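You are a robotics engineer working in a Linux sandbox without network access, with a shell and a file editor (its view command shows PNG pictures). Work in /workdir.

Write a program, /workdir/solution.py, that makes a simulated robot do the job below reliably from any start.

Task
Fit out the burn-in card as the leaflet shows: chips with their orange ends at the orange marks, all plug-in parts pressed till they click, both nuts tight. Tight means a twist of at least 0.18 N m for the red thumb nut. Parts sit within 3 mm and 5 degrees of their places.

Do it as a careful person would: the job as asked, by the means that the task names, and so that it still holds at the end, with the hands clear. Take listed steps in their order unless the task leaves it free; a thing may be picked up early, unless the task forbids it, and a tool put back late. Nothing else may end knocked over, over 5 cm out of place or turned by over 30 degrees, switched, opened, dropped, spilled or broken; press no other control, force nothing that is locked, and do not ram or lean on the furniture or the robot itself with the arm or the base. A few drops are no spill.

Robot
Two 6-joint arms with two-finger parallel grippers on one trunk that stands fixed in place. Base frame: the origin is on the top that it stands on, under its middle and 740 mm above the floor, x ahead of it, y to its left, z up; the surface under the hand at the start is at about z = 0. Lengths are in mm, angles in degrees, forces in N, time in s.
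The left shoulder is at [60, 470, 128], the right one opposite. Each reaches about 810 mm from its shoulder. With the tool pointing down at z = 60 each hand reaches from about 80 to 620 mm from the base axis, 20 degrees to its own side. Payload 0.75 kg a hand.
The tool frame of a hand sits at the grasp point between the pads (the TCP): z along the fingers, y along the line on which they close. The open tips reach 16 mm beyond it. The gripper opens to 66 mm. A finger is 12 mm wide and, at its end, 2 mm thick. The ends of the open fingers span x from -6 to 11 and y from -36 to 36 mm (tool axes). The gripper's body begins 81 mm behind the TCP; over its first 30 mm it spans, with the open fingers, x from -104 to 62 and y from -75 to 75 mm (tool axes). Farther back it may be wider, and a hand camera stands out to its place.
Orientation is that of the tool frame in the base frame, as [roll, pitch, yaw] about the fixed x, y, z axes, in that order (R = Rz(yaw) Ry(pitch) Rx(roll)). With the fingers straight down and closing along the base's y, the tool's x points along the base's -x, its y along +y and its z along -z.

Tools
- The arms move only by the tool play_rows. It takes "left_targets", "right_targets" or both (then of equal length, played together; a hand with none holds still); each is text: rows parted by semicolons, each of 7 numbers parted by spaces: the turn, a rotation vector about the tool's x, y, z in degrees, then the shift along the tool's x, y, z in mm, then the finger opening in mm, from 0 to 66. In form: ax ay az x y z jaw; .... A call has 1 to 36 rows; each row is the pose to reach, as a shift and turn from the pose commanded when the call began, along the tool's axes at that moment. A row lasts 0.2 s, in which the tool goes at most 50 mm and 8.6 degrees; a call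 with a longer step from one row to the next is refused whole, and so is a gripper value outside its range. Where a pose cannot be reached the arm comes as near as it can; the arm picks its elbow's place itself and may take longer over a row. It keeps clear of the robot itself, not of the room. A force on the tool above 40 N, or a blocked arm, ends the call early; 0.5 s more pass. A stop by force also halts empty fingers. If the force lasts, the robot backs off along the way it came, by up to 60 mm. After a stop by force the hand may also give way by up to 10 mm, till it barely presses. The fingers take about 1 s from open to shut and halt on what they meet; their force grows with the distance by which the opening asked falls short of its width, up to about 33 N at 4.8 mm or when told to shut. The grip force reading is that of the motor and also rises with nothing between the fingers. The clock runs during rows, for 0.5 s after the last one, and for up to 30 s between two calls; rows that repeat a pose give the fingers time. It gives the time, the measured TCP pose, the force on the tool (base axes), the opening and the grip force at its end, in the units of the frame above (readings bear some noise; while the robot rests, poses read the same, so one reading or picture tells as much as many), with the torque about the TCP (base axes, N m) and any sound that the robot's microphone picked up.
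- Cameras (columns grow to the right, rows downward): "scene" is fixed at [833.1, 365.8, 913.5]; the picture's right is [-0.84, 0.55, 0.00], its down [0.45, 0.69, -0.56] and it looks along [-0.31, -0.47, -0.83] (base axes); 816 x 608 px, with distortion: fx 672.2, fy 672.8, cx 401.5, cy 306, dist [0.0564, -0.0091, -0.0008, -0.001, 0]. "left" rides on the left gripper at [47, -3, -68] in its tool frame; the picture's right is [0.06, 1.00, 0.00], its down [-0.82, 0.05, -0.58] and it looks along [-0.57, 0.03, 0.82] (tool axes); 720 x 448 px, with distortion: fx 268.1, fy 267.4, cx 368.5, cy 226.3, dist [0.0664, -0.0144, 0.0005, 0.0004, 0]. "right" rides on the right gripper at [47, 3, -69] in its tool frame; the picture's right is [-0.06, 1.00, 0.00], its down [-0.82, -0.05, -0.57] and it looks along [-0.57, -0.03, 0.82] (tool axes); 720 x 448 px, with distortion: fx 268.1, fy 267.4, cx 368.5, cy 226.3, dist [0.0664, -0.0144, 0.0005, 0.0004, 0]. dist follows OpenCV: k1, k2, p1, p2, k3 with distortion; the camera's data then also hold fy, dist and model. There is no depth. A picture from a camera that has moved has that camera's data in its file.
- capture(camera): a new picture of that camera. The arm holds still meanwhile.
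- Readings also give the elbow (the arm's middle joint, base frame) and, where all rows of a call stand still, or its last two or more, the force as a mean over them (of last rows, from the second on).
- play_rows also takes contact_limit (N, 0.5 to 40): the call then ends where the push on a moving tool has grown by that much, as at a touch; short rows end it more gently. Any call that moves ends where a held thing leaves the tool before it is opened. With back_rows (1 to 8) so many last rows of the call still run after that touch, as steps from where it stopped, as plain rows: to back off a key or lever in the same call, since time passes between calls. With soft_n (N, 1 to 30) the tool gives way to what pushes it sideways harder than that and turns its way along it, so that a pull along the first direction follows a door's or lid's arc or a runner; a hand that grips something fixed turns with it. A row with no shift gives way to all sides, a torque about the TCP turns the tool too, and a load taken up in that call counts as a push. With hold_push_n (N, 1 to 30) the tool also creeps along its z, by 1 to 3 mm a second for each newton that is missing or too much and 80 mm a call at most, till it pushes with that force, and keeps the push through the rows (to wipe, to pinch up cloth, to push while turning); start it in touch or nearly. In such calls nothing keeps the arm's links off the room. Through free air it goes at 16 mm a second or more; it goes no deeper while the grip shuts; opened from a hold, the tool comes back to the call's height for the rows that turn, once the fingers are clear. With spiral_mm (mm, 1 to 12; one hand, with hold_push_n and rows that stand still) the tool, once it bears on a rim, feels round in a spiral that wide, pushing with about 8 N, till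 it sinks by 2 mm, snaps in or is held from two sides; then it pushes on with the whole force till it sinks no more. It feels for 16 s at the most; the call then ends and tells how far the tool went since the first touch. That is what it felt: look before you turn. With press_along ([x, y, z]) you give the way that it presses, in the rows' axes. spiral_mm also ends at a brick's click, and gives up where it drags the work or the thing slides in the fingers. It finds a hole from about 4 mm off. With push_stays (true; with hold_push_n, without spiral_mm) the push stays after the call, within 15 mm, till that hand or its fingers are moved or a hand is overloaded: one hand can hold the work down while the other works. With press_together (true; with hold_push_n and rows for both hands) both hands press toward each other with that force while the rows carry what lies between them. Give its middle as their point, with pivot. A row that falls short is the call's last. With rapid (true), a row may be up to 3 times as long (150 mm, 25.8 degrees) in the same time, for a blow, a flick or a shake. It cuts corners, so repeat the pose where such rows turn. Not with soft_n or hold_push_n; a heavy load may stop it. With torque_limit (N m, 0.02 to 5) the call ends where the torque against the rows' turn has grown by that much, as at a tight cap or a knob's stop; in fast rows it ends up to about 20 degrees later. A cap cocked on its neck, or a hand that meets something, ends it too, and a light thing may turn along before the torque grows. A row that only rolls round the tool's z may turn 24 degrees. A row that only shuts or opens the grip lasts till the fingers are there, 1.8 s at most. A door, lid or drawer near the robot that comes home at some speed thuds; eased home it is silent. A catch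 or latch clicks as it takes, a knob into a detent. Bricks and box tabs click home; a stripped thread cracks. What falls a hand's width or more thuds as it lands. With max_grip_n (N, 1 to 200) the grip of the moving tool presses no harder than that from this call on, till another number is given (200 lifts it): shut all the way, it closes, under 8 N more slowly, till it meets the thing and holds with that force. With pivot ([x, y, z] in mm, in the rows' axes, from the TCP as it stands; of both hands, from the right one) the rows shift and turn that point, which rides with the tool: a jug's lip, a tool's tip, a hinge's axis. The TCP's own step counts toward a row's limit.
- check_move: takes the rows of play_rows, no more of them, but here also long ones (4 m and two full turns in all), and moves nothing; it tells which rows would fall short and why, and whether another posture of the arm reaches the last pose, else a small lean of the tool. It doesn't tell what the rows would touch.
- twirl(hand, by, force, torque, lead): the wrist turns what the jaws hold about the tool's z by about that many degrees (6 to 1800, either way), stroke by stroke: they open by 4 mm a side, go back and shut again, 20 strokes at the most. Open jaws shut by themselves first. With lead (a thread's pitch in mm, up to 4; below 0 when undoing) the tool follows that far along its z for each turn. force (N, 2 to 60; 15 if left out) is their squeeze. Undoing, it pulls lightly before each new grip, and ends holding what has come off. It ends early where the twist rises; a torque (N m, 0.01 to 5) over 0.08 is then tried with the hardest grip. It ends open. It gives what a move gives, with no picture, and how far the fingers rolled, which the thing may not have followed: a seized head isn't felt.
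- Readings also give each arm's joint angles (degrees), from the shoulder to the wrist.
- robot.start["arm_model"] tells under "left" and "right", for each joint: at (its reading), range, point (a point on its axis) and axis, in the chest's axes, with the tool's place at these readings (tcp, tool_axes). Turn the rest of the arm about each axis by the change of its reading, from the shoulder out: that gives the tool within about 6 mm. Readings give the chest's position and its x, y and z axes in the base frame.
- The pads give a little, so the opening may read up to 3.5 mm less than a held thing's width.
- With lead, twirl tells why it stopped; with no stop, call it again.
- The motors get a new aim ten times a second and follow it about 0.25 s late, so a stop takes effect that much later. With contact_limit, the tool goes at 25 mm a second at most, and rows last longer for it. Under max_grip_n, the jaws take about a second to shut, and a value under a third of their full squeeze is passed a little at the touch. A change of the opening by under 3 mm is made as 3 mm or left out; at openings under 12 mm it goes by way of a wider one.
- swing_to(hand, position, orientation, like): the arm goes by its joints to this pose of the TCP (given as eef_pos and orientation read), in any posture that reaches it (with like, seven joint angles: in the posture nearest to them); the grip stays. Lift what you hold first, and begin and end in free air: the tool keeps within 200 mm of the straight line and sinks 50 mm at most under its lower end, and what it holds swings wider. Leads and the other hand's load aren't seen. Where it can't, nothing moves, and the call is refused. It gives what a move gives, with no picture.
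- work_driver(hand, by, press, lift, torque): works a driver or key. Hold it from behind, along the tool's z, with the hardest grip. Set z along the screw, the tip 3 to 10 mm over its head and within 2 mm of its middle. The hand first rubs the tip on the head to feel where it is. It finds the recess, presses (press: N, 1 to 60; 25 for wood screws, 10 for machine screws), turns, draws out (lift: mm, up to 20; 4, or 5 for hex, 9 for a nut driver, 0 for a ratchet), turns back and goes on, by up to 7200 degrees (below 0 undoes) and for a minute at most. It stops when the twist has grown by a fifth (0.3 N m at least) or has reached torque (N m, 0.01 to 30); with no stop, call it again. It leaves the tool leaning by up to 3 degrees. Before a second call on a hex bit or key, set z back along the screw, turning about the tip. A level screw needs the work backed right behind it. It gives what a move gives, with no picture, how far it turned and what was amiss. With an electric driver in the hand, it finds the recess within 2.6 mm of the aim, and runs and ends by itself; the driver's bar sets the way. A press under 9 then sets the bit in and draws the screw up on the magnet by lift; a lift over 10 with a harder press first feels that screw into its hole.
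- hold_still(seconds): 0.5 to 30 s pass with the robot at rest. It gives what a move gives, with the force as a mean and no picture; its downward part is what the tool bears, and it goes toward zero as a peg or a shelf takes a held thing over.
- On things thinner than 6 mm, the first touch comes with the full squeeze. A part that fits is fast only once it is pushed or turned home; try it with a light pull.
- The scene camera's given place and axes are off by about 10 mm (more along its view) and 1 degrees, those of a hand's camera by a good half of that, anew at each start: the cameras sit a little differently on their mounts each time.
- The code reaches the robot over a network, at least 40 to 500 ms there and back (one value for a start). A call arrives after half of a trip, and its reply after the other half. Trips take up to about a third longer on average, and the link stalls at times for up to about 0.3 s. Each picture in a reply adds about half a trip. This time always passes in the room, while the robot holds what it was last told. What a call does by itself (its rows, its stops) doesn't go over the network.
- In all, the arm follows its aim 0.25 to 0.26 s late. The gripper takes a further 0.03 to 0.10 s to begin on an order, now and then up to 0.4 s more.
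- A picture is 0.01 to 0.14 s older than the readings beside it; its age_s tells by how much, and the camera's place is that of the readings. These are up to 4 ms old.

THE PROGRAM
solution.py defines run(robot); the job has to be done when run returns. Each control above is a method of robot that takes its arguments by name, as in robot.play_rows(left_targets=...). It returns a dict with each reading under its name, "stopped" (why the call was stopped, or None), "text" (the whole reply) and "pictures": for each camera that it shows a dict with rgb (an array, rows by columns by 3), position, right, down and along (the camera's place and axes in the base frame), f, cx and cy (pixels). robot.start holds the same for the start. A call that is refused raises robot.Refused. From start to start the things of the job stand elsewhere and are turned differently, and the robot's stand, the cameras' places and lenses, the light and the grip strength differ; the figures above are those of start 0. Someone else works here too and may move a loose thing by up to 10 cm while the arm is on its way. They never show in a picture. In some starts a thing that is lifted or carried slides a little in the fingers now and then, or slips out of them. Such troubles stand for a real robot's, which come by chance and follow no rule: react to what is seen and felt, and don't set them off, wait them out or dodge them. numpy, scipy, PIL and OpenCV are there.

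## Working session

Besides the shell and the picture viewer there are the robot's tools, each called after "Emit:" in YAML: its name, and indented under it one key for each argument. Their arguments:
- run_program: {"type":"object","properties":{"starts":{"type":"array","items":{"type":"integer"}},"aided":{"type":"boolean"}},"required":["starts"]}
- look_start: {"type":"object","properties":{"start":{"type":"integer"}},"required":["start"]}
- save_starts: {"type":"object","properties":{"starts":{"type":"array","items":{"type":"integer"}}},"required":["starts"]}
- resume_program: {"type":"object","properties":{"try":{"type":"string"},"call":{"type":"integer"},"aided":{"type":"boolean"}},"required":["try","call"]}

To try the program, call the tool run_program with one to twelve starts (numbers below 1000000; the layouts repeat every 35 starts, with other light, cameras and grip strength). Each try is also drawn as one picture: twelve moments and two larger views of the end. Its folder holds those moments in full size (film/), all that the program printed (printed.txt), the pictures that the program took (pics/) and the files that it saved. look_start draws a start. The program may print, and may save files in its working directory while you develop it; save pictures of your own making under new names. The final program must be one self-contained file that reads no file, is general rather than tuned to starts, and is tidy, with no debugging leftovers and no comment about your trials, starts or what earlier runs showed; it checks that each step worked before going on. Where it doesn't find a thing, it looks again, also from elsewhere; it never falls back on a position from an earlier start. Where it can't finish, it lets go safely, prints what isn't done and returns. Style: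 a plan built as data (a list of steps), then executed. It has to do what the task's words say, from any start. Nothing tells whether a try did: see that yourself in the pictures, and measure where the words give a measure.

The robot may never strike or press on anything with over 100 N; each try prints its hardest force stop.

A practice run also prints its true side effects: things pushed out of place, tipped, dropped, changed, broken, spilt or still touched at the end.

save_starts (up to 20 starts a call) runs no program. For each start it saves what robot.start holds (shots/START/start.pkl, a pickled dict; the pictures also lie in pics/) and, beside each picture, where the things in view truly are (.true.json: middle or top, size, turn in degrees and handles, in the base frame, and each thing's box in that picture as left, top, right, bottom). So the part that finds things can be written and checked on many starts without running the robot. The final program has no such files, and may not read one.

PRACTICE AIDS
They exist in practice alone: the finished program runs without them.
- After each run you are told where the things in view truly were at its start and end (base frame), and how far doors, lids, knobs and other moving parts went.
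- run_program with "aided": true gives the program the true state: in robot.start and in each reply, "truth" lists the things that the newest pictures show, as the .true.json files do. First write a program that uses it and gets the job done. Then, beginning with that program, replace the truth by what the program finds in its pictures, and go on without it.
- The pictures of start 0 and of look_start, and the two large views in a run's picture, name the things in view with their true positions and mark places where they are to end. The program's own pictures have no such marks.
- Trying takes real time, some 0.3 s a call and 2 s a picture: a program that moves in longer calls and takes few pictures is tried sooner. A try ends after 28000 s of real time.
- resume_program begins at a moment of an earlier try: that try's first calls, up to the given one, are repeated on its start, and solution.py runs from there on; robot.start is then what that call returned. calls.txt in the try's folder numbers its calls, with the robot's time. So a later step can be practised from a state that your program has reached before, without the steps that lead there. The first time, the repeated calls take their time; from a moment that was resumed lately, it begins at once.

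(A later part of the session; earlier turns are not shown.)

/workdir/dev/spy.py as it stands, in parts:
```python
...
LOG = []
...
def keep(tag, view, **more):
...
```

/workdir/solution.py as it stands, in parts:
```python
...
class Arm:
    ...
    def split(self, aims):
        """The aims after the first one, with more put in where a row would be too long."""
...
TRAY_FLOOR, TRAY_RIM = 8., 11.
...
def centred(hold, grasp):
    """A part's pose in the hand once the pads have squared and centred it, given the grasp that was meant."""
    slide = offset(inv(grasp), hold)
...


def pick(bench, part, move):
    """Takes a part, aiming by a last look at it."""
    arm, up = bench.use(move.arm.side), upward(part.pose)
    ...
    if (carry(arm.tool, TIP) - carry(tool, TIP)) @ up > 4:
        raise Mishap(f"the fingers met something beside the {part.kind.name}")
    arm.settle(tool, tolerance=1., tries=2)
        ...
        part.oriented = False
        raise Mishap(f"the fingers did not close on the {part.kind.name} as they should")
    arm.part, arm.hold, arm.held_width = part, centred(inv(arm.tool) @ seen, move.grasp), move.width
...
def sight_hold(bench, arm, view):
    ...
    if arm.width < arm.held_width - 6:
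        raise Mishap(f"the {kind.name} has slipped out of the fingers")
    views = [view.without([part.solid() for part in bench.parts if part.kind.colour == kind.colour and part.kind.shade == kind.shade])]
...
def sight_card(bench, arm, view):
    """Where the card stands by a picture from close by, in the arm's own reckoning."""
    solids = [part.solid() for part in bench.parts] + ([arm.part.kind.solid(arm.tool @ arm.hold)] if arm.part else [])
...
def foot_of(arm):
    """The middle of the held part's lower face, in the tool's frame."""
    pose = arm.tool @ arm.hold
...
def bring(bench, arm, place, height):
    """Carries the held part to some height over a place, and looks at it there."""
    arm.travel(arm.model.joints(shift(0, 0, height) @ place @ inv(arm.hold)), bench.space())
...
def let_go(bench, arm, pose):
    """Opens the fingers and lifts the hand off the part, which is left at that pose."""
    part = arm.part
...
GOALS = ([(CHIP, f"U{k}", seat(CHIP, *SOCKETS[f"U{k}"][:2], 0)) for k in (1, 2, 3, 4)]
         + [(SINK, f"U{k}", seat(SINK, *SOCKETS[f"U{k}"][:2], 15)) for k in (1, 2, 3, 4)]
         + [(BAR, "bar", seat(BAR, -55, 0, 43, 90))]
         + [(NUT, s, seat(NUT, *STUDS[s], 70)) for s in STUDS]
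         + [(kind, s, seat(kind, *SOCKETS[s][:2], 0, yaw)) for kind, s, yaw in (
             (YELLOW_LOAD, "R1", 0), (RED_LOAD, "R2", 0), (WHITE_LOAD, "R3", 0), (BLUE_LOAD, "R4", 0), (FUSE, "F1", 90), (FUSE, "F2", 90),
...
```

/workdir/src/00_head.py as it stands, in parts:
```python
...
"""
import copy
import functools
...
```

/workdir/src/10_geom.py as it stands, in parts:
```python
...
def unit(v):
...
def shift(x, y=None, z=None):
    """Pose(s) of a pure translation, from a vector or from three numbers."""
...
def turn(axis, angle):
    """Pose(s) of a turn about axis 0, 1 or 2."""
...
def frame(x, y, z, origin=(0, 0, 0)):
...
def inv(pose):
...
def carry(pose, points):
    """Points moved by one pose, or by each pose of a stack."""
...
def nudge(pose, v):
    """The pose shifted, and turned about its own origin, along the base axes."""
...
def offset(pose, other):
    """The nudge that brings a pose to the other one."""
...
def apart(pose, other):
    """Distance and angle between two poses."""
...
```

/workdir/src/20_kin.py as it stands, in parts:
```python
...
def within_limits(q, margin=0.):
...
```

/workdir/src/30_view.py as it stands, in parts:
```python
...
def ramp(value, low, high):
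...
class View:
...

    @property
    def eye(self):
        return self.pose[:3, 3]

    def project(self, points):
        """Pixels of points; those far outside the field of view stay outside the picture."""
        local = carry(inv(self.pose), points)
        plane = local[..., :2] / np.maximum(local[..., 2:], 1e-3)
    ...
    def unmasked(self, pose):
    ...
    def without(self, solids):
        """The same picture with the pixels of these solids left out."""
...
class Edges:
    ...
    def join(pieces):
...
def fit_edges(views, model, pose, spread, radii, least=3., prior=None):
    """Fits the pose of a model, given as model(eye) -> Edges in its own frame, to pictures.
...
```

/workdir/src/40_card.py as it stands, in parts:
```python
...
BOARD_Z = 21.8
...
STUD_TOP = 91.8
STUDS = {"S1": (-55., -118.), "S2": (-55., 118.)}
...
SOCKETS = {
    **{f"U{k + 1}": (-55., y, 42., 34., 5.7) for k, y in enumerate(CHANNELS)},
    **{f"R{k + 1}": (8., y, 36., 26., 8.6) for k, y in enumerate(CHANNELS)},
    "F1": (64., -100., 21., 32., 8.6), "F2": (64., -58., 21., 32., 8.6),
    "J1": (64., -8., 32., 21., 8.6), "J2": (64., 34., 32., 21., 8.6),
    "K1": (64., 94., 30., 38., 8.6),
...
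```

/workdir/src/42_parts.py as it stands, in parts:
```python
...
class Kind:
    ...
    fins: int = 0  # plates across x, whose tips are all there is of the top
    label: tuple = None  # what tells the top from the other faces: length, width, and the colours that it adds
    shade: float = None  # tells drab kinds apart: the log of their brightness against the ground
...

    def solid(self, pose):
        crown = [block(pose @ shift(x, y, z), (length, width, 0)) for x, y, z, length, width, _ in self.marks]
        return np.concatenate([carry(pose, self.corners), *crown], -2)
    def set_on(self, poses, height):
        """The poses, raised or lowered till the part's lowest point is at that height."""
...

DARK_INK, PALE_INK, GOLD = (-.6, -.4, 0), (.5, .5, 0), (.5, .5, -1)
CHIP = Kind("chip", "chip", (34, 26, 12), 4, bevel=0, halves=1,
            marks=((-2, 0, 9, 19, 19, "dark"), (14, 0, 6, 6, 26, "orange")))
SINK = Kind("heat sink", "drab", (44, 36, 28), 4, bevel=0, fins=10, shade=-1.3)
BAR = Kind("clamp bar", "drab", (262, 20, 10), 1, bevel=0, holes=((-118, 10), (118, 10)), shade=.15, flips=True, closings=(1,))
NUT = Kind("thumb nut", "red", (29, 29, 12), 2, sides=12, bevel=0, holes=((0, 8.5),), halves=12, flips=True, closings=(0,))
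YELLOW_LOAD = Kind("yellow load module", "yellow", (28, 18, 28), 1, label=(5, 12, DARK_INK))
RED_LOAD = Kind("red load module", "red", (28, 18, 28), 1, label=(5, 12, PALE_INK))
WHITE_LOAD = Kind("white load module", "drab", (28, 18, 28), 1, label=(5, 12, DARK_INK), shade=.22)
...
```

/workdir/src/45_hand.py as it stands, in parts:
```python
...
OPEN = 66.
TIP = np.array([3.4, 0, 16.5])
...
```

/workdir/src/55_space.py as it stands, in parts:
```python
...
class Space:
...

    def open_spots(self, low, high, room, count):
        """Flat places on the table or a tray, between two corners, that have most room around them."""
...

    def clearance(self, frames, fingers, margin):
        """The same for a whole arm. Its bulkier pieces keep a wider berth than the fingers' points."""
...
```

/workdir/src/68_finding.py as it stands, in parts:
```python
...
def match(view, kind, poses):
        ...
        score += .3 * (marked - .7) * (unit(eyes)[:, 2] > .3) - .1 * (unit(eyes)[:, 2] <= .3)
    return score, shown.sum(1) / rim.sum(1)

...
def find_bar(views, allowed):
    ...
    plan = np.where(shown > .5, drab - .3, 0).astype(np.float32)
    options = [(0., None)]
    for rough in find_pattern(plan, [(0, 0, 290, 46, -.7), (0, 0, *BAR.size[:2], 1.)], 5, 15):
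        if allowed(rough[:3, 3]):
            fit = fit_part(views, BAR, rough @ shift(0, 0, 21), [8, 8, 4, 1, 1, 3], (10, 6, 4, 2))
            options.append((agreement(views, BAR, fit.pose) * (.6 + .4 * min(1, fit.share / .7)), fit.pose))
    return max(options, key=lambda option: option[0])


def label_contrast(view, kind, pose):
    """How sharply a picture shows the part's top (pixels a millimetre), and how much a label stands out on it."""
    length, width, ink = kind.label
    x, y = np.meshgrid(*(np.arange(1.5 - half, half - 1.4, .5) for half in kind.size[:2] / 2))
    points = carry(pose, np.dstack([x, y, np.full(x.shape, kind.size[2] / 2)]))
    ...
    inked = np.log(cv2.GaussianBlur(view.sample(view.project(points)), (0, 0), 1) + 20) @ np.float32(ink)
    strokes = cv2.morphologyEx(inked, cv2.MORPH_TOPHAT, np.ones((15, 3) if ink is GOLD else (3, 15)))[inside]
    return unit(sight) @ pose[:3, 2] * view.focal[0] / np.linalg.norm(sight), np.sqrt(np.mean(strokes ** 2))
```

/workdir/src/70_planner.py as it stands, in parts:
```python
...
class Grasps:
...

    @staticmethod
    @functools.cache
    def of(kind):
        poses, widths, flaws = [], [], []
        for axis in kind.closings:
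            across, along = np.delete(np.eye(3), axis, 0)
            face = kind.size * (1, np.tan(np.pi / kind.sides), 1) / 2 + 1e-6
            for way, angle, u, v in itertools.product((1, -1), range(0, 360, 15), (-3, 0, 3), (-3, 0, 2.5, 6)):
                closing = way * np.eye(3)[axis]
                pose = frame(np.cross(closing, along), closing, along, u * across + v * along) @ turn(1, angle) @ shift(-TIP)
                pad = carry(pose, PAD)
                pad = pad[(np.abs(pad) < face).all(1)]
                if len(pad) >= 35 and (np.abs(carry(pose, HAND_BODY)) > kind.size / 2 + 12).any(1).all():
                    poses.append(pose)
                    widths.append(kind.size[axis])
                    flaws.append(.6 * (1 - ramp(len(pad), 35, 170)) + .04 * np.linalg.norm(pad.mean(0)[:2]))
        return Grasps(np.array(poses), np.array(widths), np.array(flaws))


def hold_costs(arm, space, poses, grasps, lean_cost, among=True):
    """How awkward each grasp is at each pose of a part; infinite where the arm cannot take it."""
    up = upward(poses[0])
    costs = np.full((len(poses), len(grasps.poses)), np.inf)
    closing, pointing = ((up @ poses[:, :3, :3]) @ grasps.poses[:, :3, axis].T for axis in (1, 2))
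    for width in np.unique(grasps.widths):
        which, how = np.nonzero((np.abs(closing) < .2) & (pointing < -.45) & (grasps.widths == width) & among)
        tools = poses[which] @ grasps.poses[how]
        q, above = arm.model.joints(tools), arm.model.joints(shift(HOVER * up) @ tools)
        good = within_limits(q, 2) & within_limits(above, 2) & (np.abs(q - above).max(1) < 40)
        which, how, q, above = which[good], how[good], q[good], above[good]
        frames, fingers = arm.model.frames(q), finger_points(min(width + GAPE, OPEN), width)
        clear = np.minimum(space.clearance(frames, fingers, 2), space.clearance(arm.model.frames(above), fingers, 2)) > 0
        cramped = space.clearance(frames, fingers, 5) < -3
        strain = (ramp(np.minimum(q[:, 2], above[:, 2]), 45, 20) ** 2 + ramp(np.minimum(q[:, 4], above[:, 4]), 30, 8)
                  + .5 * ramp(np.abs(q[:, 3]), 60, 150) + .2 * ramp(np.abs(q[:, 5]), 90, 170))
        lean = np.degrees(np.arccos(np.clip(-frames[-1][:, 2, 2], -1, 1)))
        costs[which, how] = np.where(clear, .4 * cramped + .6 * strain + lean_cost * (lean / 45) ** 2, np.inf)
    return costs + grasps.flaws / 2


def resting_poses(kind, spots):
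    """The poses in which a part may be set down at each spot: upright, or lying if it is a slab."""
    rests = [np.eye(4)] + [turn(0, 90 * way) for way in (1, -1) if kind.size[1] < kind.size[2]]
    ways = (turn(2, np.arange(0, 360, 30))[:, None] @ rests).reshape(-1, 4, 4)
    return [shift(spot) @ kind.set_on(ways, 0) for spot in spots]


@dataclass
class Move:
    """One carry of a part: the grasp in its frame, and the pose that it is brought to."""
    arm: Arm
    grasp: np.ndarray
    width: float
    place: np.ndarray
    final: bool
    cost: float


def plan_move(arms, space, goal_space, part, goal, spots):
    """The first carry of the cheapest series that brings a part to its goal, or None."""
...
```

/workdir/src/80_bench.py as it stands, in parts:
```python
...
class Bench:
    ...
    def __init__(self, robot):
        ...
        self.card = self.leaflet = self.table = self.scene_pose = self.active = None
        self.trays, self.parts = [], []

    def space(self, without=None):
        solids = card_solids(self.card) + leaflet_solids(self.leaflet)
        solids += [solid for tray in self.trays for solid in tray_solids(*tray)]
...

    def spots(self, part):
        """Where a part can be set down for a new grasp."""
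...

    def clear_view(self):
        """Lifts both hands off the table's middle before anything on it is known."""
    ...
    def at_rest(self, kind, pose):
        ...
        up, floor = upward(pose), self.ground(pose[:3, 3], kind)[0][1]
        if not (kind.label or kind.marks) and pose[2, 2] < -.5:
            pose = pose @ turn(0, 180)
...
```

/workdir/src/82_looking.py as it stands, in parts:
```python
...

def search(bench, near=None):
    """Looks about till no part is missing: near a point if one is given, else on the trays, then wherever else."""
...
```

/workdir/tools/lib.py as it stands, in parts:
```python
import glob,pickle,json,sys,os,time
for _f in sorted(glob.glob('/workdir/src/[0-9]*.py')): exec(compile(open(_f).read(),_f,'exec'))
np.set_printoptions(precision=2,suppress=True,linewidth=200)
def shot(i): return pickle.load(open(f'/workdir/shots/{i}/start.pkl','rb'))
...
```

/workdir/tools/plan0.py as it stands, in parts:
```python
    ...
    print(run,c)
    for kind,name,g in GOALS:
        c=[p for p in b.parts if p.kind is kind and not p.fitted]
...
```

View /workdir/view/a.png

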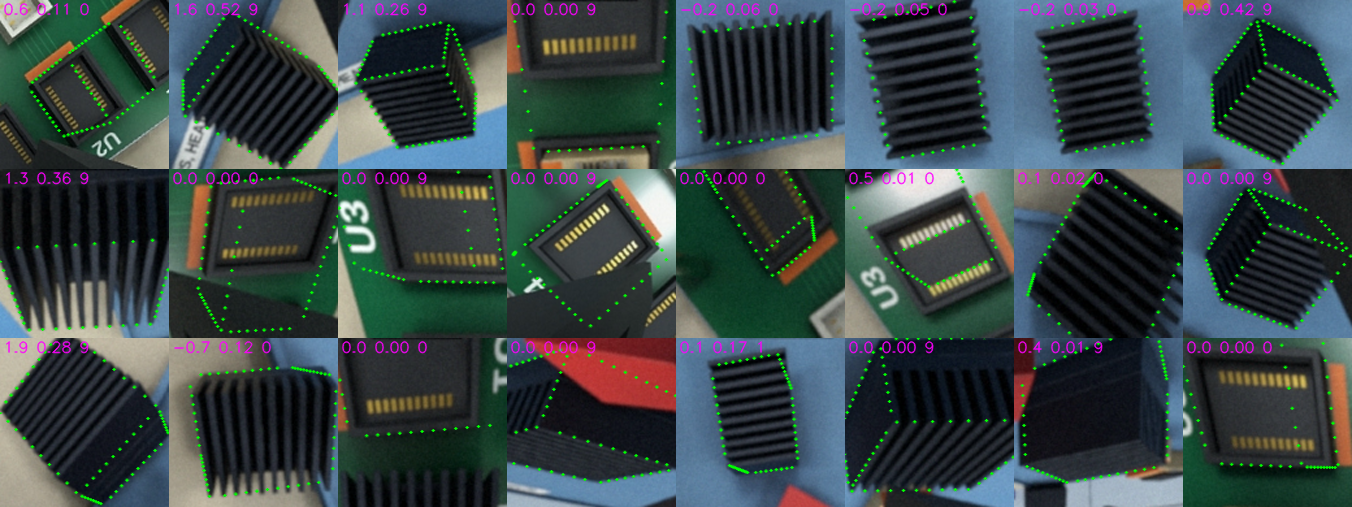

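```bash
cd /workdir/tools; python - <<'E'
from ed import *
sub('42_parts.py',
('what tells the top from the other faces: length, width, and the colours that it adds','what tells the top from the other faces: length, width, and its ink'),
('DARK_INK, PALE_INK, GOLD = (-.6, -.4, 0), (.5, .5, 0), (.5, .5, -1)',
'''# Inks: the colours that they add, and a window (across, along; in half millimetres) that their strokes never fill.
DARK_INK, PALE_INK = ((-.6, -.4, 0), (3, 15)), ((.5, .5, 0), (3, 15))
GOLD, FIN_TIPS = ((.5, .5, -1), (15, 3)), ((.2, .2, 0), (15, 15))'''),
('fins=10, shade','fins=10, label=(36, 26, FIN_TIPS), shade'),
('''    def solid(self, pose):
        crown''','''    @property
    def squat(self):
        """Whether it lies best the way that it is fitted."""
        return self.size[2] < self.size[:2].min()

    def solid(self, pose):
        crown'''))
sub('68_finding.py',
('length, width, ink = kind.label','length, width, (ink, window) = kind.label'),
('np.ones((15, 3) if ink is GOLD else (3, 15))','np.ones(window)'),
('''    return score, shown.sum(1) / rim.sum(1)''','''    return score - .12 * kind.squat * (np.abs(poses[:, 2, 2]) < .7), shown.sum(1) / rim.sum(1)'''))
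between('68_finding.py','    options = [(0., None)]\n    for rough','def label_contrast','''    options = [(0., None)]
    for rough in find_pattern(plan, [(0, 0, 290, 46, -.7), (0, 0, *BAR.size[:2], 1.)], 4, 15):
        if allowed(rough[:3, 3]):
            pose = fit_part(views, BAR, rough @ shift(0, 0, 21), [8, 8, 2, 1, .5, 3], (10, 6, 4, 2)).pose
            poses = pose @ shift(np.arange(-40, 41, 2.)[:, None] * X)
            scores = sum(score * shown for score, shown in (match(view, BAR, poses) for view in views))
            fit = fit_part(views, BAR, poses[scores.argmax()], [4, 4, 2, 1, .5, 2])
            options.append((agreement(views, BAR, fit.pose) * (.6 + .4 * min(1, fit.share / .7)), fit.pose))
    return max(options, key=lambda option: option[0])


''')
between('55_space.py','    def open_spots','    def clearance','''    def open_spots(self, low, high, room, count, spacing):
        """Flat places on the table or a tray, between two corners, that have most room around them."""
        heights = self.heights(0, True)
        flat = ((heights == 0) | (heights == 10 * TRAY_FLOOR)).astype(np.uint8)
        (left, top), (right, bottom) = (np.array([low, high]) - self.ORIGIN).astype(int)
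        free, spots = cv2.distanceTransform(flat, cv2.DIST_L2, 3)[top:bottom, left:right].copy(), []
        while len(spots) < count and free.max() > room:
            column, row = cv2.minMaxLoc(free)[3]
            cv2.circle(free, (column, row), spacing, 0, -1)
            spots.append((*(self.ORIGIN + (column + left, row + top)), heights[row + top, column + left] / 10))
        return np.array(spots).reshape(-1, 3)

''')
between('70_planner.py','    @staticmethod','def hold_costs','''    @staticmethod
    @functools.cache
    def of(kind):
        """A round part is held on the axis about which the wrist rolls, others by the middle of the fingertips."""
        poses, widths, flaws = [], [], []
        step, sideways, tip = (5, (0,), TIP * Z) if kind.sides > 4 else (15, (-3, 0, 3), TIP)
        for axis in kind.closings:
            across, along = np.delete(np.eye(3), axis, 0)
            face = kind.size * (1, max(np.tan(np.pi / kind.sides), .4), 1) / 2 + 1e-6
            for way, angle, u, v in itertools.product((1, -1), range(0, 360, step), sideways, (-3, 0, 2, 6)):
                closing = way * np.eye(3)[axis]
                pose = frame(np.cross(closing, along), closing, along, u * across + v * along) @ turn(1, angle) @ shift(-tip)
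                pad = carry(pose, PAD)
                pad = pad[(np.abs(pad) < face).all(1)]
                if len(pad) >= 35 and (np.abs(carry(pose, HAND_BODY)) > kind.size / 2 + 12).any(1).all():
                    poses.append(pose)
                    widths.append(kind.size[axis])
                    flaws.append(.6 * (1 - ramp(len(pad), 35, 170)) + .04 * np.linalg.norm(pad.mean(0)[:2]))
        return Grasps(np.array(poses), np.array(widths), np.array(flaws))


''')
between('70_planner.py','def hold_costs',None,'''def hold_costs(arm, space, poses, grasps, lean_cost, among=True):
    """How awkward each grasp is at each pose of a part; infinite where the arm cannot take it."""
    ups = np.array([upward(pose) for pose in poses])
    costs = np.full((len(poses), len(grasps.poses)), np.inf)
    closing, pointing = (np.einsum("pi,pij,gj->pg", ups, poses[:, :3, :3], grasps.poses[:, :3, axis]) for axis in (1, 2))
    for width in np.unique(grasps.widths):
        which, how = np.nonzero((np.abs(closing) < .2) & (pointing < -.45) & (grasps.widths == width) & among)
        tools = poses[which] @ grasps.poses[how]
        q = arm.model.joints(tools)
        which, how, tools, q = (column[within_limits(q, 2)] for column in (which, how, tools, q))
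        above = arm.model.joints(shift(HOVER * ups[which]) @ tools)
        good = within_limits(above, 2) & (np.abs(q - above).max(1) < 40)
        which, how, q, above = which[good], how[good], q[good], above[good]
        frames, fingers = arm.model.frames(q), finger_points(min(width + GAPE, OPEN), width)
        room = space.clearance(frames, fingers, 2)
        strain = (ramp(np.minimum(q[:, 2], above[:, 2]), 45, 20) ** 2 + ramp(np.minimum(q[:, 4], above[:, 4]), 30, 8)
                  + .5 * ramp(np.abs(q[:, 3]), 60, 150) + .2 * ramp(np.abs(q[:, 5]), 90, 170))
        lean, slant = (np.degrees(np.arccos(np.clip(-frames[-1][:, 2, :3] @ way, -1, 1))) for way in (Z, unit(Z - .58 * X)))
        cramped = space.above(carry(frames[-1], fingers), 5) < -3
        awkward = .4 * cramped + .6 * strain + lean_cost * (lean / 45) ** 2 + .1 * (slant / 45) ** 2
        costs[which, how] = np.where(room > 0, awkward, np.inf)
    return costs + grasps.flaws / 2


def resting_poses(kind, spots, lying):
    """The poses in which a part may be set down at each spot: upright, and on its broad sides if `lying`."""
    rests = [np.eye(4)] + [turn(0, 90 * way) for way in (1, -1) if lying]
    yaws = np.arange(0, 360, 15 if kind is BAR else 30)
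    ways = kind.set_on((turn(2, yaws)[:, None] @ rests).reshape(-1, 4, 4), 0)
    return (shift(spots)[:, None] @ ways).reshape(-1, 4, 4)


@dataclass
class Move:
    """One carry of a part: the grasp in its frame, and the pose that it is brought to."""
    arm: Arm
    grasp: np.ndarray
    width: float
    place: np.ndarray
    final: bool
    cost: float


def plan_move(arms, space, part, goals, places, lean_cost):
    """The first carry of the cheapest series that brings a part to one of the goals, or None.

    The part may be set down at `places` on its way, to be taken anew by the same hand or the other.
    """
    kind, grasps = part.kind, Grasps.of(part.kind)
    count = len(grasps.poses)

    def costs(poses, leaning=.25, among=np.ones(2 * count, bool)):
        return np.hstack([hold_costs(arm, space, poses, grasps, leaning, among[k * count:][:count])
                          for k, arm in enumerate(arms)]).astype(np.float32)

    def move(state, place, final, cost):
        twin = kind.equals[starts[:, state].argmin()]
        return Move(arms[state // count], twin @ grasps.poses[state % count], grasps.widths[state % count],
                    place @ inv(twin), final, cost)

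    starts, ends = costs(part.pose @ kind.equals), costs(goals, lean_cost)
    first, last = starts.min(0), ends.min(0)
    state = (first + last).argmin()
    best = move(state, goals[ends[:, state].argmin()], True, (first + last)[state])
    useful = np.isfinite(first) | np.isfinite(last)
    handy = np.tile(grasps.flaws < np.median(grasps.flaws), 2)
    table = np.full((len(places), 2 * count), np.inf, np.float32)
    for regrasps, among in ((1, useful), (3, handy & ~useful)):
        if not len(places) or best.cost <= first.min() + last.min() + min(regrasps, 2) * REGRASP_COST + .6:
            break
        table = np.minimum(table, np.vstack([costs(some, among=among) for some in np.split(places, range(36, len(places), 36))]))
        onward = last
        for _ in range(regrasps):
            onward = table + (table + np.minimum(last, onward.reshape(-1, 2 * count).min(0))).min(1, keepdims=True) + REGRASP_COST
        totals = first + onward
        place, state = np.unravel_index(totals.argmin(), totals.shape)
        if totals[place, state] < best.cost:
            best = move(state, places[place], False, totals[place, state])
    return best if np.isfinite(best.cost) else None
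''')
sub('80_bench.py',
('        self.trays, self.parts = [], []\n','''        self.trays, self.parts, self.fixtures = [], [], []
        self.lost = []  # where parts have gone missing
        self.done = set()  # names of steps
'''),
('solids = card_solids(self.card) + leaflet_solids(self.leaflet)','solids = card_solids(self.card) + leaflet_solids(self.leaflet) + self.fixtures'))
between('80_bench.py','    def spots(','    def clear_view','''    def places(self, part, lying=None):
        """Poses in which a part can be set down for a new grasp: on flat ground, with room around it."""
        kind, (x, y), space = part.kind, self.card[:2, 3], self.space(part)
        if lying is None:
            lying = not kind.squat or (part.pose[2, 2] < -.5 and not kind.flips)
        room, count, spacing = (28, 90, 35) if kind is BAR else (kind.size[:2].max() / 2 + 14, 20, 75)
        poses = resting_poses(kind, space.open_spots((x - 220, y - 400), (x + 120, y + 400), room, count, spacing), lying)
        return poses[space.above(carry(poses, kind.rims.points), 12) > -12.5]

    def forget(self, part):
        """Notes that a part is no longer where it was."""
        self.parts.remove(part)
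        self.done.discard(part.site)
        self.lost.append(part.pose[:3, 3])

''')
sub('80_bench.py',('if not (kind.label or kind.marks) and pose[2, 2] < -.5:','if kind.flips and pose[2, 2] < -.5:'))
between('82_looking.py','def search(',None,'''def search(bench):
    """Looks about till no part is missing: where one was lost, and then wherever the scene camera sees its colour."""
    looked = []
    for targets in (lambda: bench.lost, lambda: strange_spots(bench)[:8]):
        for target in targets() if bench.missing() else []:
            if bench.missing() and all(np.linalg.norm(target - old) > 50 for old in looked):
                looked.append(target)
                recognise(bench, [look_at(bench, target * (1, 1, 0) + 15 * Z, 220, lambda sights: -2 * sights[:, 2])])
    bench.lost = []


def measure(bench, part, view, spread=(1.5, 1.5, 1, .5, .5, 2)):
    """The pose of a known part by one picture, or None where it is not there."""
    views = [bench.unobstructed(view, part)]
    fits = [fit_part(views, part.kind, part.pose, spread, (8, 5, 3, 2)),
            fit_edges(views, part.kind.edges, part.pose, spread, (4, 3, 2, 2), least=4.)]
    fit = max(fits, key=lambda fit: fit.hits)
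    LOG.append(dict(tag="measure", kind=part.kind.name, was=part.pose, pose=fit.pose, hits=[(f.hits, f.seen) for f in fits], agree=agreement(views, part.kind, fit.pose)))
    return fit.pose if fit.share > .45 and agreement(views, part.kind, fit.pose) > .42 else None


def check_neighbours(bench, view, part):
    """Forgets those other loose parts that a picture should show well and does not."""
    for other in [other for other in bench.parts if other is not part and not other.site and other.kind is not BAR]:
        shown = match(bench.unobstructed(view, other), other.kind, other.pose[None])[1][0]
        if shown > .8 and np.linalg.norm(other.pose[:3, 3] - view.eye) < 230:
            if measure(bench, other, view, (3, 3, 2, 1, 1, 4)) is None and identify([view], other.kind, other.pose[:3, 3], bench.ground)[0] < .5:
                bench.forget(other)


def sight_part(bench, part, view):
    """The pose of a part by a new picture, in which its neighbours have to be where they were, too."""
    check_neighbours(bench, view, part)
    seen = measure(bench, part, view)
    if seen is None:
        bench.forget(part)
    if bench.lost:
        raise Mishap("a part is not where it was")
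    return seen


def inspect_bar(bench, part):
    """Looks down on both ends of the bar."""
    ends = carry(part.pose, [(x, 0, 0) for x in (-100, 100)])
    views = [bench.unobstructed(look_at(bench, end, 170, lambda sights: -4 * sights[:, 2]), part) for end in ends]
    poses = part.pose @ shift(np.arange(-30, 31, 2.)[:, None] * X)
    start = poses[sum(score * shown for score, shown in (match(view, BAR, poses) for view in views)).argmax()]
    fit = max((fit_part(views, BAR, pose, [4, 4, 3, 1, 1, 2], (10, 6, 4, 2)) for pose in (part.pose, start)), key=lambda fit: fit.hits)
    LOG.append(dict(tag="bar", was=part.pose, pose=fit.pose, hits=(fit.hits, fit.seen)))
    if fit.share < .45 or agreement(views, BAR, fit.pose) < .42:
        bench.forget(part)
        raise Mishap("the clamp bar is not where it was")
    part.pose, part.oriented = bench.at_rest(BAR, fit.pose), True


def inspect(bench, part):
    """Looks at a part from close by, and from more sides till it is clear which face is its top."""
    kind, views = part.kind, []
    if kind is BAR:
        return inspect_bar(bench, part)
    tops = np.array(list({tuple(np.round(way[:3, 2])): way for way in kind.lookalikes}.values()))
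    sharpness, contrast = np.zeros((2, len(tops)))
    for _ in range(6):
        normals = (part.pose @ tops)[:, :3, 2]
        unseen = normals[(sharpness < SHARP) & (normals[:, 2] > -.7) & bool(kind.label) & (not part.oriented)]

        def rate(sights):
            stale = sum(ramp(sights @ unit(part.pose[:3, 3] - old.eye), .8, 1) for old in views)
            return ramp(-sights @ unseen.T, .25, .65).sum(1) - (1 if views else 4) * np.abs(sights[:, 2] + .83) - stale

        views.append(look_at(bench, part.pose[:3, 3], 135, rate))
        bare = [bench.unobstructed(view, part) for view in views]
        part.pose = fit_part(bare, kind, part.pose, [4, 4, 2, 3, 3, 6], (8, 5, 3, 2)).pose if len(views) == 1 else part.pose
        if len(views) == 1 and not part.oriented:
            score, pose = identify(bare, kind, part.pose[:3, 3], bench.ground)
            part.pose = pose if score > agreement(bare, kind, part.pose) + .03 else part.pose
        part.pose = fit_part(bare, kind, part.pose, [3, 3, 2, 3, 3, 4]).pose
        seen = sight_part(bench, part, views[-1])
        if kind.label and not part.oriented:
            for k, top in enumerate(tops):
                sharp, stands_out = label_contrast(bare[-1], kind, seen @ top)
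                sharpness[k], contrast[k] = (sharp, stands_out) if sharp > sharpness[k] else (sharpness[k], contrast[k])
            clear, hidden = sharpness >= SHARP, (part.pose @ tops)[:, 2, 2] < -.7
            labelled = clear & (contrast > LABEL_CONTRAST)
            LOG.append(dict(tag="label", kind=kind.name, sharpness=sharpness.copy(), contrast=contrast.copy()))
            if labelled.any():
                part.pose = part.pose @ tops[np.argmax(contrast * labelled)]
            elif hidden.any() and (clear | hidden).all():
                part.pose = part.pose @ tops[hidden.argmax()]
            else:
                continue
            part.pose, part.oriented = fit_part(bare, kind, part.pose, [2, 2, 2, 2, 2, 2], (3, 2)).pose, True
        if len(views) > 1 or upward(part.pose)[2] > np.cos(np.radians(4)):
            part.pose, part.oriented = bench.at_rest(kind, part.pose), True
            return
    raise Mishap(f"the top of the {kind.name} is not to be made out")
''')
E
cd ..; cat > src/85_handling.py <<'E'


# ---------------------------------------------------------------- picking up and setting down


def centred(hold, grasp):
    """A part's pose in the hand once the pads have squared and centred it, given the grasp that was meant."""
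    slide = offset(inv(grasp), hold)
    return nudge(inv(grasp), slide * (1, 0, 1, 0, 1, 0))


def close_in(arm, tool, point=TIP, tolerance=.25):
    """Takes a point of the tool down the last millimetres to a pose. Gives how far it has stayed above it."""
    arm.trim(tool, point, tolerance)
    return arm.lower(carry(tool, point)[2], point)


def pick(bench, part, move):
    """Takes a part, aiming by a last look at it."""
    arm, up = bench.use(move.arm.side), upward(part.pose)
    arm.travel(arm.model.joints(shift(HOVER * up) @ part.pose @ move.grasp), bench.space(), OPEN)
    seen = sight_part(bench, part, arm.capture())
    tool = seen @ move.grasp
    depth = (part.kind.solid(seen) @ up).max() - (carry(tool, finger_points(0)) @ up).min()
    arm.glide(shift(min(depth + 5, HOVER) * up) @ tool, jaw=move.width + GAPE)
    arm.trim(shift(min(depth + 3, HOVER) * up) @ tool, TIP, 1.)
    if depth > 8:
        arm.glide(shift(3 * up) @ tool, 8, free=False)
    if (carry(arm.tool, TIP) - carry(tool, TIP)) @ up > min(depth, 8) + 8 or close_in(arm, tool, tolerance=.7) > 2.5:
        part.oriented = False
        raise Mishap(f"the fingers met something beside the {part.kind.name}")
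    arm.grip(0)
    if not -5 < arm.width - move.width < 2.5:
        arm.grip(max(arm.width, move.width) + GAPE)
        part.oriented = False
        raise Mishap(f"the fingers did not close on the {part.kind.name} as they should")
    arm.part, arm.held_width = part, move.width
    arm.grasped = arm.hold = centred(inv(arm.tool) @ seen, move.grasp)
    bench.parts.remove(part)
    if part.kind is BAR and 12 < seen[2, 3] < 30 and not bench.fixtures:
        bench.fixtures.append(BAR.solid(shift(0, 0, -BAR.size[2]) @ seen))  # its supports
    arm.glide(shift(HOVER * up) @ tool)


def sight_hold(arm, view):
    """Measures how the part sits between the fingers. It is taken to have slid only where that fits clearly better."""
    kind, tool = arm.part.kind, arm.tool
    if arm.width < arm.held_width - 5:
        raise Mishap(f"the {kind.name} has slipped out of the fingers")
    view, axes = view.unmasked(view.pose), np.kron(np.eye(2), tool[:3, :3])

    def fit(hold, spread):
        return fit_edges([view], kind.edges, tool @ hold, axes @ np.diag(spread) ** 2 @ axes.T, (4, 3, 2, 2), least=4.)

    slides = [(x, 0, z, 0, angle, 0) for x, z, angle in steps_around(1, (4, 4, 5)) * (2.5, 2.5, 1.5 if kind is BAR else 5)]
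    holds = nudge(arm.grasped, np.array(slides))
    likeliest = np.argsort(-match(view, kind, tool @ holds)[0])[:8]
    held = fit(arm.grasped, [.7, .5, .7, .5, .6, .5])
    slid = max((fit(hold, [2, .5, 2, .5, 4, .5]) for hold in [arm.grasped, *holds[likeliest]]), key=lambda fit: fit.hits)
    LOG.append(dict(tag="hold", kind=kind.name, was=arm.grasped, hold=inv(tool) @ held.pose, slid=inv(tool) @ slid.pose, tool=tool, hits=[(f.hits, f.seen) for f in (held, slid)]))
    if slid.hits > 1.2 * held.hits + 3 and slid.share > .45:
        arm.grasped = arm.hold = inv(tool) @ slid.pose
    else:
        arm.hold = inv(tool) @ held.pose if held.share > .35 else arm.grasped


def sight_card(bench, arm, view):
    """Where the card stands by a picture from close by, in the arm's own reckoning."""
    solids = [part.solid() for part in bench.parts] + ([arm.part.kind.solid(arm.tool @ arm.hold)] if arm.part else [])
    fit = fit_edges([view.without(solids)], card_edges, bench.card, [1.5, 1.5, 1.5, .3, .3, .3], (7, 5, 3, 2, 2))
    LOG.append(dict(tag="cardfit", pose=fit.pose, hits=fit.hits, seen=fit.seen))
    return fit.pose if fit.share > .4 and fit.hits > 15 else bench.card


def foot_of(arm):
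    """The middle of the held part's lower face, in the tool's frame."""
    pose = arm.tool @ arm.hold
    up = upward(pose)
    return carry(inv(arm.tool), pose[:3, 3] - up * np.abs(up @ pose[:3, :3]) @ np.eye(3) * 0 - up * (np.abs(up @ pose[:3, :3]) @ arm.part.kind.size) / 2)


def bring(bench, arm, place, height):
    """Carries the held part to some height over a place, and looks at it there."""
    arm.travel(arm.model.joints(shift(0, 0, height) @ place @ inv(arm.hold)), bench.space())
    view = arm.capture()
    sight_hold(arm, view)
    return view


def let_go(bench, arm, pose):
    """Opens the fingers and lifts the hand off the part, which is left at that pose."""
    part = arm.part
    arm.relax()
    arm.grip(arm.held_width + GAPE - 2)
    arm.part, part.pose = None, pose
    bench.parts.append(part)
    arm.rise(HOVER - 5, 8)
    return part


def set_down(bench, arm, place):
    """Stands the held part on the table or a tray."""
    bring(bench, arm, place, HOVER)
    tool, foot = place @ inv(arm.hold), foot_of(arm)
    arm.glide(shift(0, 0, 7) @ tool, free=False)
    left = close_in(arm, shift(0, 0, -4) @ tool, foot, 1.5)
    LOG.append(dict(tag="down", error=offset(tool, arm.tool), left=left))
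    if left > 10:
        raise Mishap(f"something lies where the {arm.part.kind.name} was to be set down")
    pose = shift(offset(tool, arm.tool)[:3] * (1, 1, 0)) @ place
    return let_go(bench, arm, pose)


def put_aside(bench, arm):
    """Sets the held part down wherever the hand can do so most easily."""
    part = arm.part
    sight_hold(arm, arm.capture())
    part.pose = arm.tool @ arm.hold
    places = bench.places(part, lying=part.kind is not BAR)
    grasp = Grasps(inv(arm.hold)[None], np.array([arm.held_width]), np.zeros(1))
    costs = hold_costs(arm, bench.space(), places, grasp, .25)[:, 0] + apart(part.pose, places)[0] / 400
    for place in places[np.argsort(costs)[:np.isfinite(costs).sum()]][:1]:
        return set_down(bench, arm, place)
    raise Mishap(f"there is nowhere to set the {part.kind.name} down")


def make_room(bench, part):
    """Moves the nearest loose neighbour of a part away from it."""
    others = [other for other in bench.parts if other is not part and not other.site and other.kind is not BAR]
    for other in sorted(others, key=lambda other: apart(other.pose, part.pose)[0])[:2]:
        inspect(bench, other)
        places = bench.places(other)
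        places = places[apart(part.pose, places)[0] > 120]
        move = plan_move(list(bench.arms.values()), bench.space(other), other, places, [], .25)
        if move:
            pick(bench, other, move)
            return set_down(bench, move.arm, move.place)
    raise Mishap(f"no hand can get at the {part.kind.name}")


def fetch(bench, kind, seat, lean_cost=.6):
    """Brings a loose part into a hand in a grasp that suits a seat. Gives the arm, and the seat as that grasp turns it."""
    loose = [part for part in bench.parts if part.kind is kind and not part.site]
    if not loose:
        raise Mishap(f"the {kind.name} is not to be found")
    loose.sort(key=lambda part: (not part.oriented, apart(part.pose, bench.card @ seat)[0]))
    goals = bench.card @ shift(0, 0, 2) @ seat @ kind.equals
    for part in loose:
        for _ in range(6):
            inspect(bench, part)
            move = plan_move(list(bench.arms.values()), bench.space(part), part, goals, bench.places(part), lean_cost)
            LOG.append(dict(tag="move", kind=kind.name, pose=part.pose, move=move and (move.arm.side, move.grasp, move.width, move.place, move.final, move.cost)))
            if move is None:
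                break
            pick(bench, part, move)
            if move.final:
                return move.arm, shift(0, 0, -2) @ inv(bench.card) @ move.place
            set_down(bench, move.arm, move.place)
    make_room(bench, loose[0])
    raise Mishap(f"the {kind.name} was hemmed in")
E
cat > src/87_fitting.py <<'E'


# ---------------------------------------------------------------- fitting parts to the card

GAP = 3.5  # how far over the rim or the stud a part is lined up
PUSHES = (8, 14, 19, 23, 27, 30)


def line_up(bench, arm, seat, height):
    """Holds the part at some height over its seat on the card. Gives the tool's pose for the seat itself."""
    view = arm.capture()
    for _ in range(4):
        sight_hold(arm, view)
        tool, foot = sight_card(bench, arm, view) @ seat @ inv(arm.hold), foot_of(arm)
        goal = shift(0, 0, height) @ tool
        error = offset(arm.tool @ shift(foot), goal @ shift(foot))
        LOG.append(dict(tag="line", error=error))
        if np.linalg.norm(error[:2]) < 3 and -3 < error[2] < 1.5 and np.linalg.norm(error[3:]) < 2:
            return tool
        if error[2] > -8:
            arm.glide(shift(0, 0, 12) @ goal)
        arm.glide(goal, 8)
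        view = arm.capture()
    raise Mishap(f"the {arm.part.kind.name} does not line up with its place")


def hover(bench, arm, seat, height):
    """Carries the held part to well above its seat."""
    arm.travel(arm.model.joints(bench.card @ shift(0, 0, height + 20) @ seat @ inv(arm.hold)), bench.space())


def press_home(arm, tool, point):
    """Presses harder and harder, till a click is heard or the tool strays. Tells whether it clicked."""
    contact = arm.tool
    for force in PUSHES:
        if "snap" in arm.heard:
            break
        arm.press(contact, force, point)
        strayed = carry(arm.tool, point) - carry(contact, point)
        LOG.append(dict(tag="press", force=force, strayed=strayed, read=arm.force, left=carry(arm.tool, point) - carry(tool, point), heard=arm.heard))
        if np.linalg.norm(strayed[:2]) > 4 or strayed[2] < -10:
            break
    return "snap" in arm.heard


def plug_in(bench, step):
    """Sets a part into its socket and presses it till it clicks."""
    arm, seat = fetch(bench, step.kind, step.seat)
    rim = BOARD_Z + SOCKETS[step.name][4] - step.kind.solid(seat)[:, 2].min()
    hover(bench, arm, seat, rim)
    arm.heard = ""
    for along, across in ((0, 0), (0, 0), (1.5, 0), (-1.5, 0), (0, 1.5), (0, -1.5)):
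        tool, foot = line_up(bench, arm, seat, rim + GAP), foot_of(arm)
        sideways = unit(tool[:3, 1] * (1, 1, 0))
        tool = shift(across * sideways + along * np.cross(sideways, Z)) @ tool
        arm.trim(shift(0, 0, rim - 1) @ tool, foot)
        left = arm.lower(carry(tool, foot)[2] + rim - 4, foot)
        LOG.append(dict(tag="touch", left=left + rim - 4, rim=rim, error=offset(tool @ shift(foot), arm.tool @ shift(foot))))
        if press_home(arm, tool, foot):
            let_go(bench, arm, bench.card @ seat).site = step.name
            return
        arm.relax()
        arm.rise(rim + 14, 6)
    raise Mishap(f"the {step.kind.name} does not click into {step.name}")


def misplacement(bench, arm, part, seat):
    """How far and by what angle a picture shows a part off its seat, or None where it does not show it."""
    view = arm.capture()
    card = sight_card(bench, arm, view)
    part.pose = card @ inv(bench.card) @ part.pose
    seen = measure(bench, part, view, (1.5, 1.5, .7, .5, .5, 2))
    part.pose = bench.card @ inv(card) @ (part.pose if seen is None else seen)
    LOG.append(dict(tag="off", error=None if seen is None else offset(card @ seat, seen)))
    return None if seen is None else apart(card @ seat, seen)


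def confirm(bench, arm, part, step, seat):
    """Takes a part that has just been let go as fitted, if it is seen to sit right."""
    off = misplacement(bench, arm, part, seat)
    if off is None or off[0] > 2 or off[1] > 3:
        part.oriented = False
        raise Mishap(f"the {part.kind.name} does not sit right")
    part.site = step.name


def lay_on(bench, step):
    """Lays a heat sink on its chip."""
    arm, seat = fetch(bench, step.kind, step.seat)
    hover(bench, arm, seat, GAP)
    tool, foot = line_up(bench, arm, seat, GAP + 1), foot_of(arm)
    arm.trim(tool, foot)
    left = arm.lower(carry(tool, foot)[2] - 3, foot) - 3
    LOG.append(dict(tag="touch", left=left, rim=0, error=offset(tool @ shift(foot), arm.tool @ shift(foot))))
    if left > 3:
        raise Mishap(f"the {step.kind.name} does not come down on its chip")
    confirm(bench, arm, let_go(bench, arm, bench.card @ seat), step, seat)


def slip_over(bench, step):
    """Lowers the clamp bar over both studs onto the heat sinks."""
    arm, seat = fetch(bench, step.kind, step.seat)
    tips = STUD_TOP - BAR.solid(seat)[:, 2].min()
    hover(bench, arm, seat, tips)
    for along, across in ((0, 0), (0, 0), (1.5, 0), (-1.5, 0), (0, 1.2), (0, -1.2), (3, 0), (-3, 0)):
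        tool, foot = line_up(bench, arm, seat, tips + GAP + 1), foot_of(arm)
        tool = shift((bench.card @ seat)[:3, :2] @ (along, across)) @ tool
        arm.trim(shift(0, 0, tips) @ tool, foot, turning=2.)
        keep("scene", bench.scene(), tool=arm.tool, hold=arm.hold, truth=bench.robot.truth)
        left = arm.lower(carry(tool, foot)[2] + tips - 6, foot)
        sight_hold(arm, arm.capture())
        tilt = np.degrees(np.arcsin((arm.tool @ arm.hold)[2, 0]))
        LOG.append(dict(tag="touch", left=left, rim=tips, tilt=tilt, error=offset(tool @ shift(foot), arm.tool @ shift(foot))))
        if left < 2.5 and abs(tilt) < 1.2:
            arm.glide(shift(0, 0, -3) @ tool, 4, free=False)
            LOG.append(dict(tag="touch", left=0, rim=tips, error=offset(tool @ shift(foot), arm.tool @ shift(foot))))
            if (carry(arm.tool, foot) - carry(tool, foot))[2] < 3:
                return confirm(bench, arm, let_go(bench, arm, bench.card @ seat), step, seat)
        arm.glide(shift(0, 0, tips + 16) @ tool, 6, free=False)
    raise Mishap("the clamp bar does not go over the studs")


def screw_on(bench, step):
    """Starts a thumb nut on its stud, runs it down and tightens it."""
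    tips = STUD_TOP - NUT.solid(step.seat)[:, 2].min()
    arm, start = fetch(bench, step.kind, shift(0, 0, tips) @ step.seat, lean_cost=15.)
    hover(bench, arm, start, GAP)
    tool, foot = line_up(bench, arm, start, GAP), foot_of(arm)
    arm.trim(tool, foot)
    left = arm.lower(carry(tool, foot)[2] - 4, foot) - 4
    print("nut touch", left, offset(tool @ shift(foot), arm.tool @ shift(foot)), arm.q)
    checkpoint(bench, step.name + "_on")
    for _ in range(6):
        arm.read(bench.robot.twirl(hand=arm.side, by=1800, force=15, torque=.3, lead=1.25))
        print(arm.text[-300:] if 0 else [l for l in arm.text.split("\n") if not l.startswith(("left", "right", "chest", "truth"))], offset(tool @ shift(foot), arm.tool @ shift(foot)), arm.width)
        arm.jaw = arm.width
        arm.capture()
        if arm.stopped or "tight" in arm.text or "rose" in arm.text:
            break
    arm.lose_aim()
    part = arm.part
    arm.part, part.pose, part.site = None, bench.card @ step.seat, step.name
    bench.parts.append(part)
    arm.rise(30)
    print("nut", misplacement(bench, arm, part, step.seat))
E
cat > src/90_plan.py <<'E'


# ---------------------------------------------------------------- the plan

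TRIES = 8  # for each step


@dataclass(eq=False)
class Step:
    """One line of the plan. `seat` is the pose of the fitted part in the card's frame."""
    name: str
    action: callable
    kind: Kind = None
    seat: np.ndarray = None

    def __str__(self):
        return f"{self.kind.name} at {self.name}" if self.kind else self.name


def fitting(name, action, kind, place, foot, yaw=0):
    """The step that fits a part, with its foot that high over the board."""
    return Step(name, action, kind, shift(*place[:2], BOARD_Z + foot + kind.size[2] / 2) @ turn(2, yaw))


def find_bearings(bench, _):
    bench.clear_view()
    bench.take_bearings()


def calibrate(bench, step):
    bench.calibrate(step.name.split()[1])


def find_all(bench, _):
    recognise(bench, list(survey(bench)))
    search(bench)


PLAN = [
    Step("find the card", find_bearings),
    Step("calibrate left arm", calibrate),
    Step("calibrate right arm", calibrate),
    Step("find the parts", find_all),
    *[fitting(name, plug_in, CHIP, SOCKETS[name], .5) for name in ("U1", "U2", "U3", "U4")],
    *[fitting(f"the top of {name}", lay_on, SINK, SOCKETS[name], 15.5) for name in ("U1", "U2", "U3", "U4")],
    fitting("the studs", slip_over, BAR, np.mean(list(STUDS.values()), 0), 43.5, yaw=90),
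    *[fitting(name, screw_on, NUT, place, 53.5) for name, place in STUDS.items()],
    *[fitting(name, plug_in, kind, SOCKETS[name], 3.2, yaw) for name, kind, yaw in (
        ("R1", YELLOW_LOAD, 0), ("R2", RED_LOAD, 0), ("R3", WHITE_LOAD, 0), ("R4", BLUE_LOAD, 0),
        ("F1", FUSE, 90), ("F2", FUSE, 90), ("K1", RELAY, 90), ("J1", PLUG, 0), ("J2", PLUG, 0))],
]


def recover(bench):
    """Gets the hands empty and into free air, and looks for whatever is missing."""
    arm = bench.active
    if arm is None:
        return
    if arm.part:
        arm.relax()
        arm.grip(0)
        if arm.width < arm.held_width - 5:
            bench.lost.append((arm.tool @ arm.hold)[:3, 3])
            arm.part = None
    if carry(arm.tool, TIP)[2] < STUD_TOP + 20:
        arm.rise(HOVER, 8)
    if arm.part:
        put_aside(bench, arm)
    if bench.missing() and "find the parts" in bench.done:
        search(bench)


def run(robot):
    bench, mishaps, troubled = Bench(robot), collections.Counter(), False
    while undone := [step for step in PLAN if step.name not in bench.done]:
        step = undone[0]
        try:
            if troubled:
                recover(bench)
            troubled = False
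            step.action(bench, step)
            bench.done.add(step.name)
        except (Mishap, robot.Refused) as mishap:
            print(f"{step}: {mishap}")
            mishaps[step], troubled = mishaps[step] + 1, True
            if mishaps[step] >= TRIES:
                break
    bench.use(None)
E
cd tools; python - <<'E'
from ed import *
sub('00_head.py',('import copy','import collections\nimport copy'))
sub('85_handling.py',('pose[:3, 3] - up * np.abs(up @ pose[:3, :3]) @ np.eye(3) * 0 - up * (np.abs(up @ pose[:3, :3]) @ arm.part.kind.size) / 2','pose[:3, 3] - up * (np.abs(up @ pose[:3, :3]) @ arm.part.kind.size) / 2'))
sub('tools/lib.py',("for _f in sorted","LOG=[]\nfor _f in sorted"))
between('tools/plan0.py','    for kind,name,g in GOALS',None,'''    for s in PLAN[4:]:
        kind,name,g=s.kind,s.name,s.seat
        c=[p for p in b.parts if p.kind is kind and not p.site]
        if not c: continue
        p=c[0]; out=[]; t=time.time()
        for k in range(5):
            sp=b.space(p); m=plan_move(list(b.arms.values()),sp,p,b.card@shift(0,0,2+16.5*(kind is NUT))@g@kind.equals,b.places(p),15 if kind is NUT else .6)
            if m is None: out.append('NONE'); break
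            ln=lambda T:np.degrees(np.arccos(np.clip(-T[2,2],-1,1)))
            out.append('%s w%d v%.0f %.0f>%.0f c%.1f %s'%(m.arm.side[0],m.width,carry(m.grasp,TIP)[2],ln(p.pose@m.grasp),ln(m.place@m.grasp),m.cost,'' if m.final else m.place[:3,3].round()))
            p.pose=m.place
            if m.final: break
        p.pose=b.card@g; p.site=name
        print('  %-6s %-3s %.1fs'%(kind.name[:6],name[-2:],time.time()-t),' | '.join(out))
''')
E
python plan0.py 008_start0 009_start19
```

```text
008_start0 [475.0, -170.0, 46.0]
  chip   U1  0.4s r w34 v0 2>0 c0.5 
  chip   U2  0.1s r w34 v0 2>0 c0.5 
  chip   U3  0.1s r w26 v0 2>0 c0.6 
  chip   U4  3.1s r w34 v2 42>45 c3.7 [ 427. -535.   21.] | r w34 v2 60>30 c1.7 
  heat s U1  0.4s r w44 v0 2>0 c0.1 
  heat s U2  0.1s r w44 v2 14>15 c0.1 
  heat s U3  0.1s r w44 v0 4>0 c0.1 
  heat s U4  0.1s r w44 v0 6>0 c0.1 
  clamp  ds  0.3s NONE
  thumb  S1  0.8s l w29 v-1 10>10 c2.3 [326. -54.   6.] | r w29 v-3 0>0 c0.5 
  thumb  S2  0.8s l w29 v1 10>10 c2.4 [326. -54.   6.] | r w29 v-3 0>0 c0.6 
  yellow R1  0.4s r w28 v-3 1>0 c0.1 
  red lo R2  0.4s r w28 v2 60>30 c1.7 
  white  R3  1.9s l w18 v2 15>15 c1.3 [326. -54.  14.] | r w28 v-3 0>0 c0.1 
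  blue l R4  2.3s r w28 v6 45>45 c2.2 
  fuse h F1  4.0s l w24 v6 30>60 c2.9 [326. -54.  13.] | r w24 v-3 0>0 c0.1 
  fuse h F2  3.6s l w24 v6 30>60 c2.9 [326. -54.  13.] | r w24 v-3 0>0 c0.1 
  relay  K1  6.9s l w30 v0 56>60 c6.4 [523. 197.  19.] | l w30 v0 15>15 c3.3 [539.  94.  19.] | r w30 v0 60>30 c1.9 
  shorti J1  5.2s l w26 v0 14>15 c4.4 [326. -54.   6.] | r w24 v-3 15>15 c2.8 [ 484. -556.   14.] | r w24 v-3 60>30 c1.4 
  shorti J2  6.9s l w24 v0 30>30 c5.5 [429. 195.  14.] | l w24 v6 30>60 c3.1 [326. -54.  13.] | r w13 v-3 15>15 c0.3 
009_start19 [425.0, -20.0, 46.0]
  chip   U1  0.1s r w34 v2 8>15 c0.8 
  chip   U2  0.1s r w34 v0 2>0 c0.6 
  chip   U3  0.1s r w26 v0 2>0 c0.7 
  chip   U4  0.1s r w34 v2 13>15 c0.8 
  heat s U1  0.1s r w44 v0 14>0 c0.1 
  heat s U2  0.1s r w44 v0 1>0 c0.1 
  heat s U3  0.1s r w44 v2 21>15 c0.3 
  heat s U4  0.1s r w44 v2 17>15 c0.3 
  clamp  ds  0.1s l w20 v-6 15>15 c0.3 
  thumb  S1  0.8s l w29 v-1 34>35 c10.0 
  thumb  S2  0.2s l w29 v-3 1>0 c0.5 
  yellow R1  1.4s r w28 v2 31>60 c2.2 [ 530. -311.   22.] | r w28 v-3 0>0 c0.1 
  red lo R2  0.1s r w28 v2 59>30 c1.5 
  white  R3  2.1s r w28 v6 44>45 c1.9 
  blue l R4  1.2s r w28 v0 16>15 c2.7 [ 513. -406.   17.] | r w28 v2 60>30 c1.5 
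  fuse h F1  5.4s l w24 v0 30>60 c5.2 [359. 257.  21.] | l w13 v2 60>60 c2.6 
  fuse h F2  6.8s l w26 v0 14>15 c4.5 [215. 314.   6.] | l w24 v-3 45>45 c3.2 [547. 225.  21.] | l w13 v2 45>45 c1.1 
  relay  K1  2.4s l w30 v2 47>45 c2.1 [547. 225.  23.] | l w30 v2 15>15 c0.2 
  shorti J1  2.2s l w24 v-3 14>15 c2.8 [421. 209.  14.] | l w24 v0 45>45 c1.5 
  shorti J2  2.0s l w24 v6 29>60 c2.6 
```

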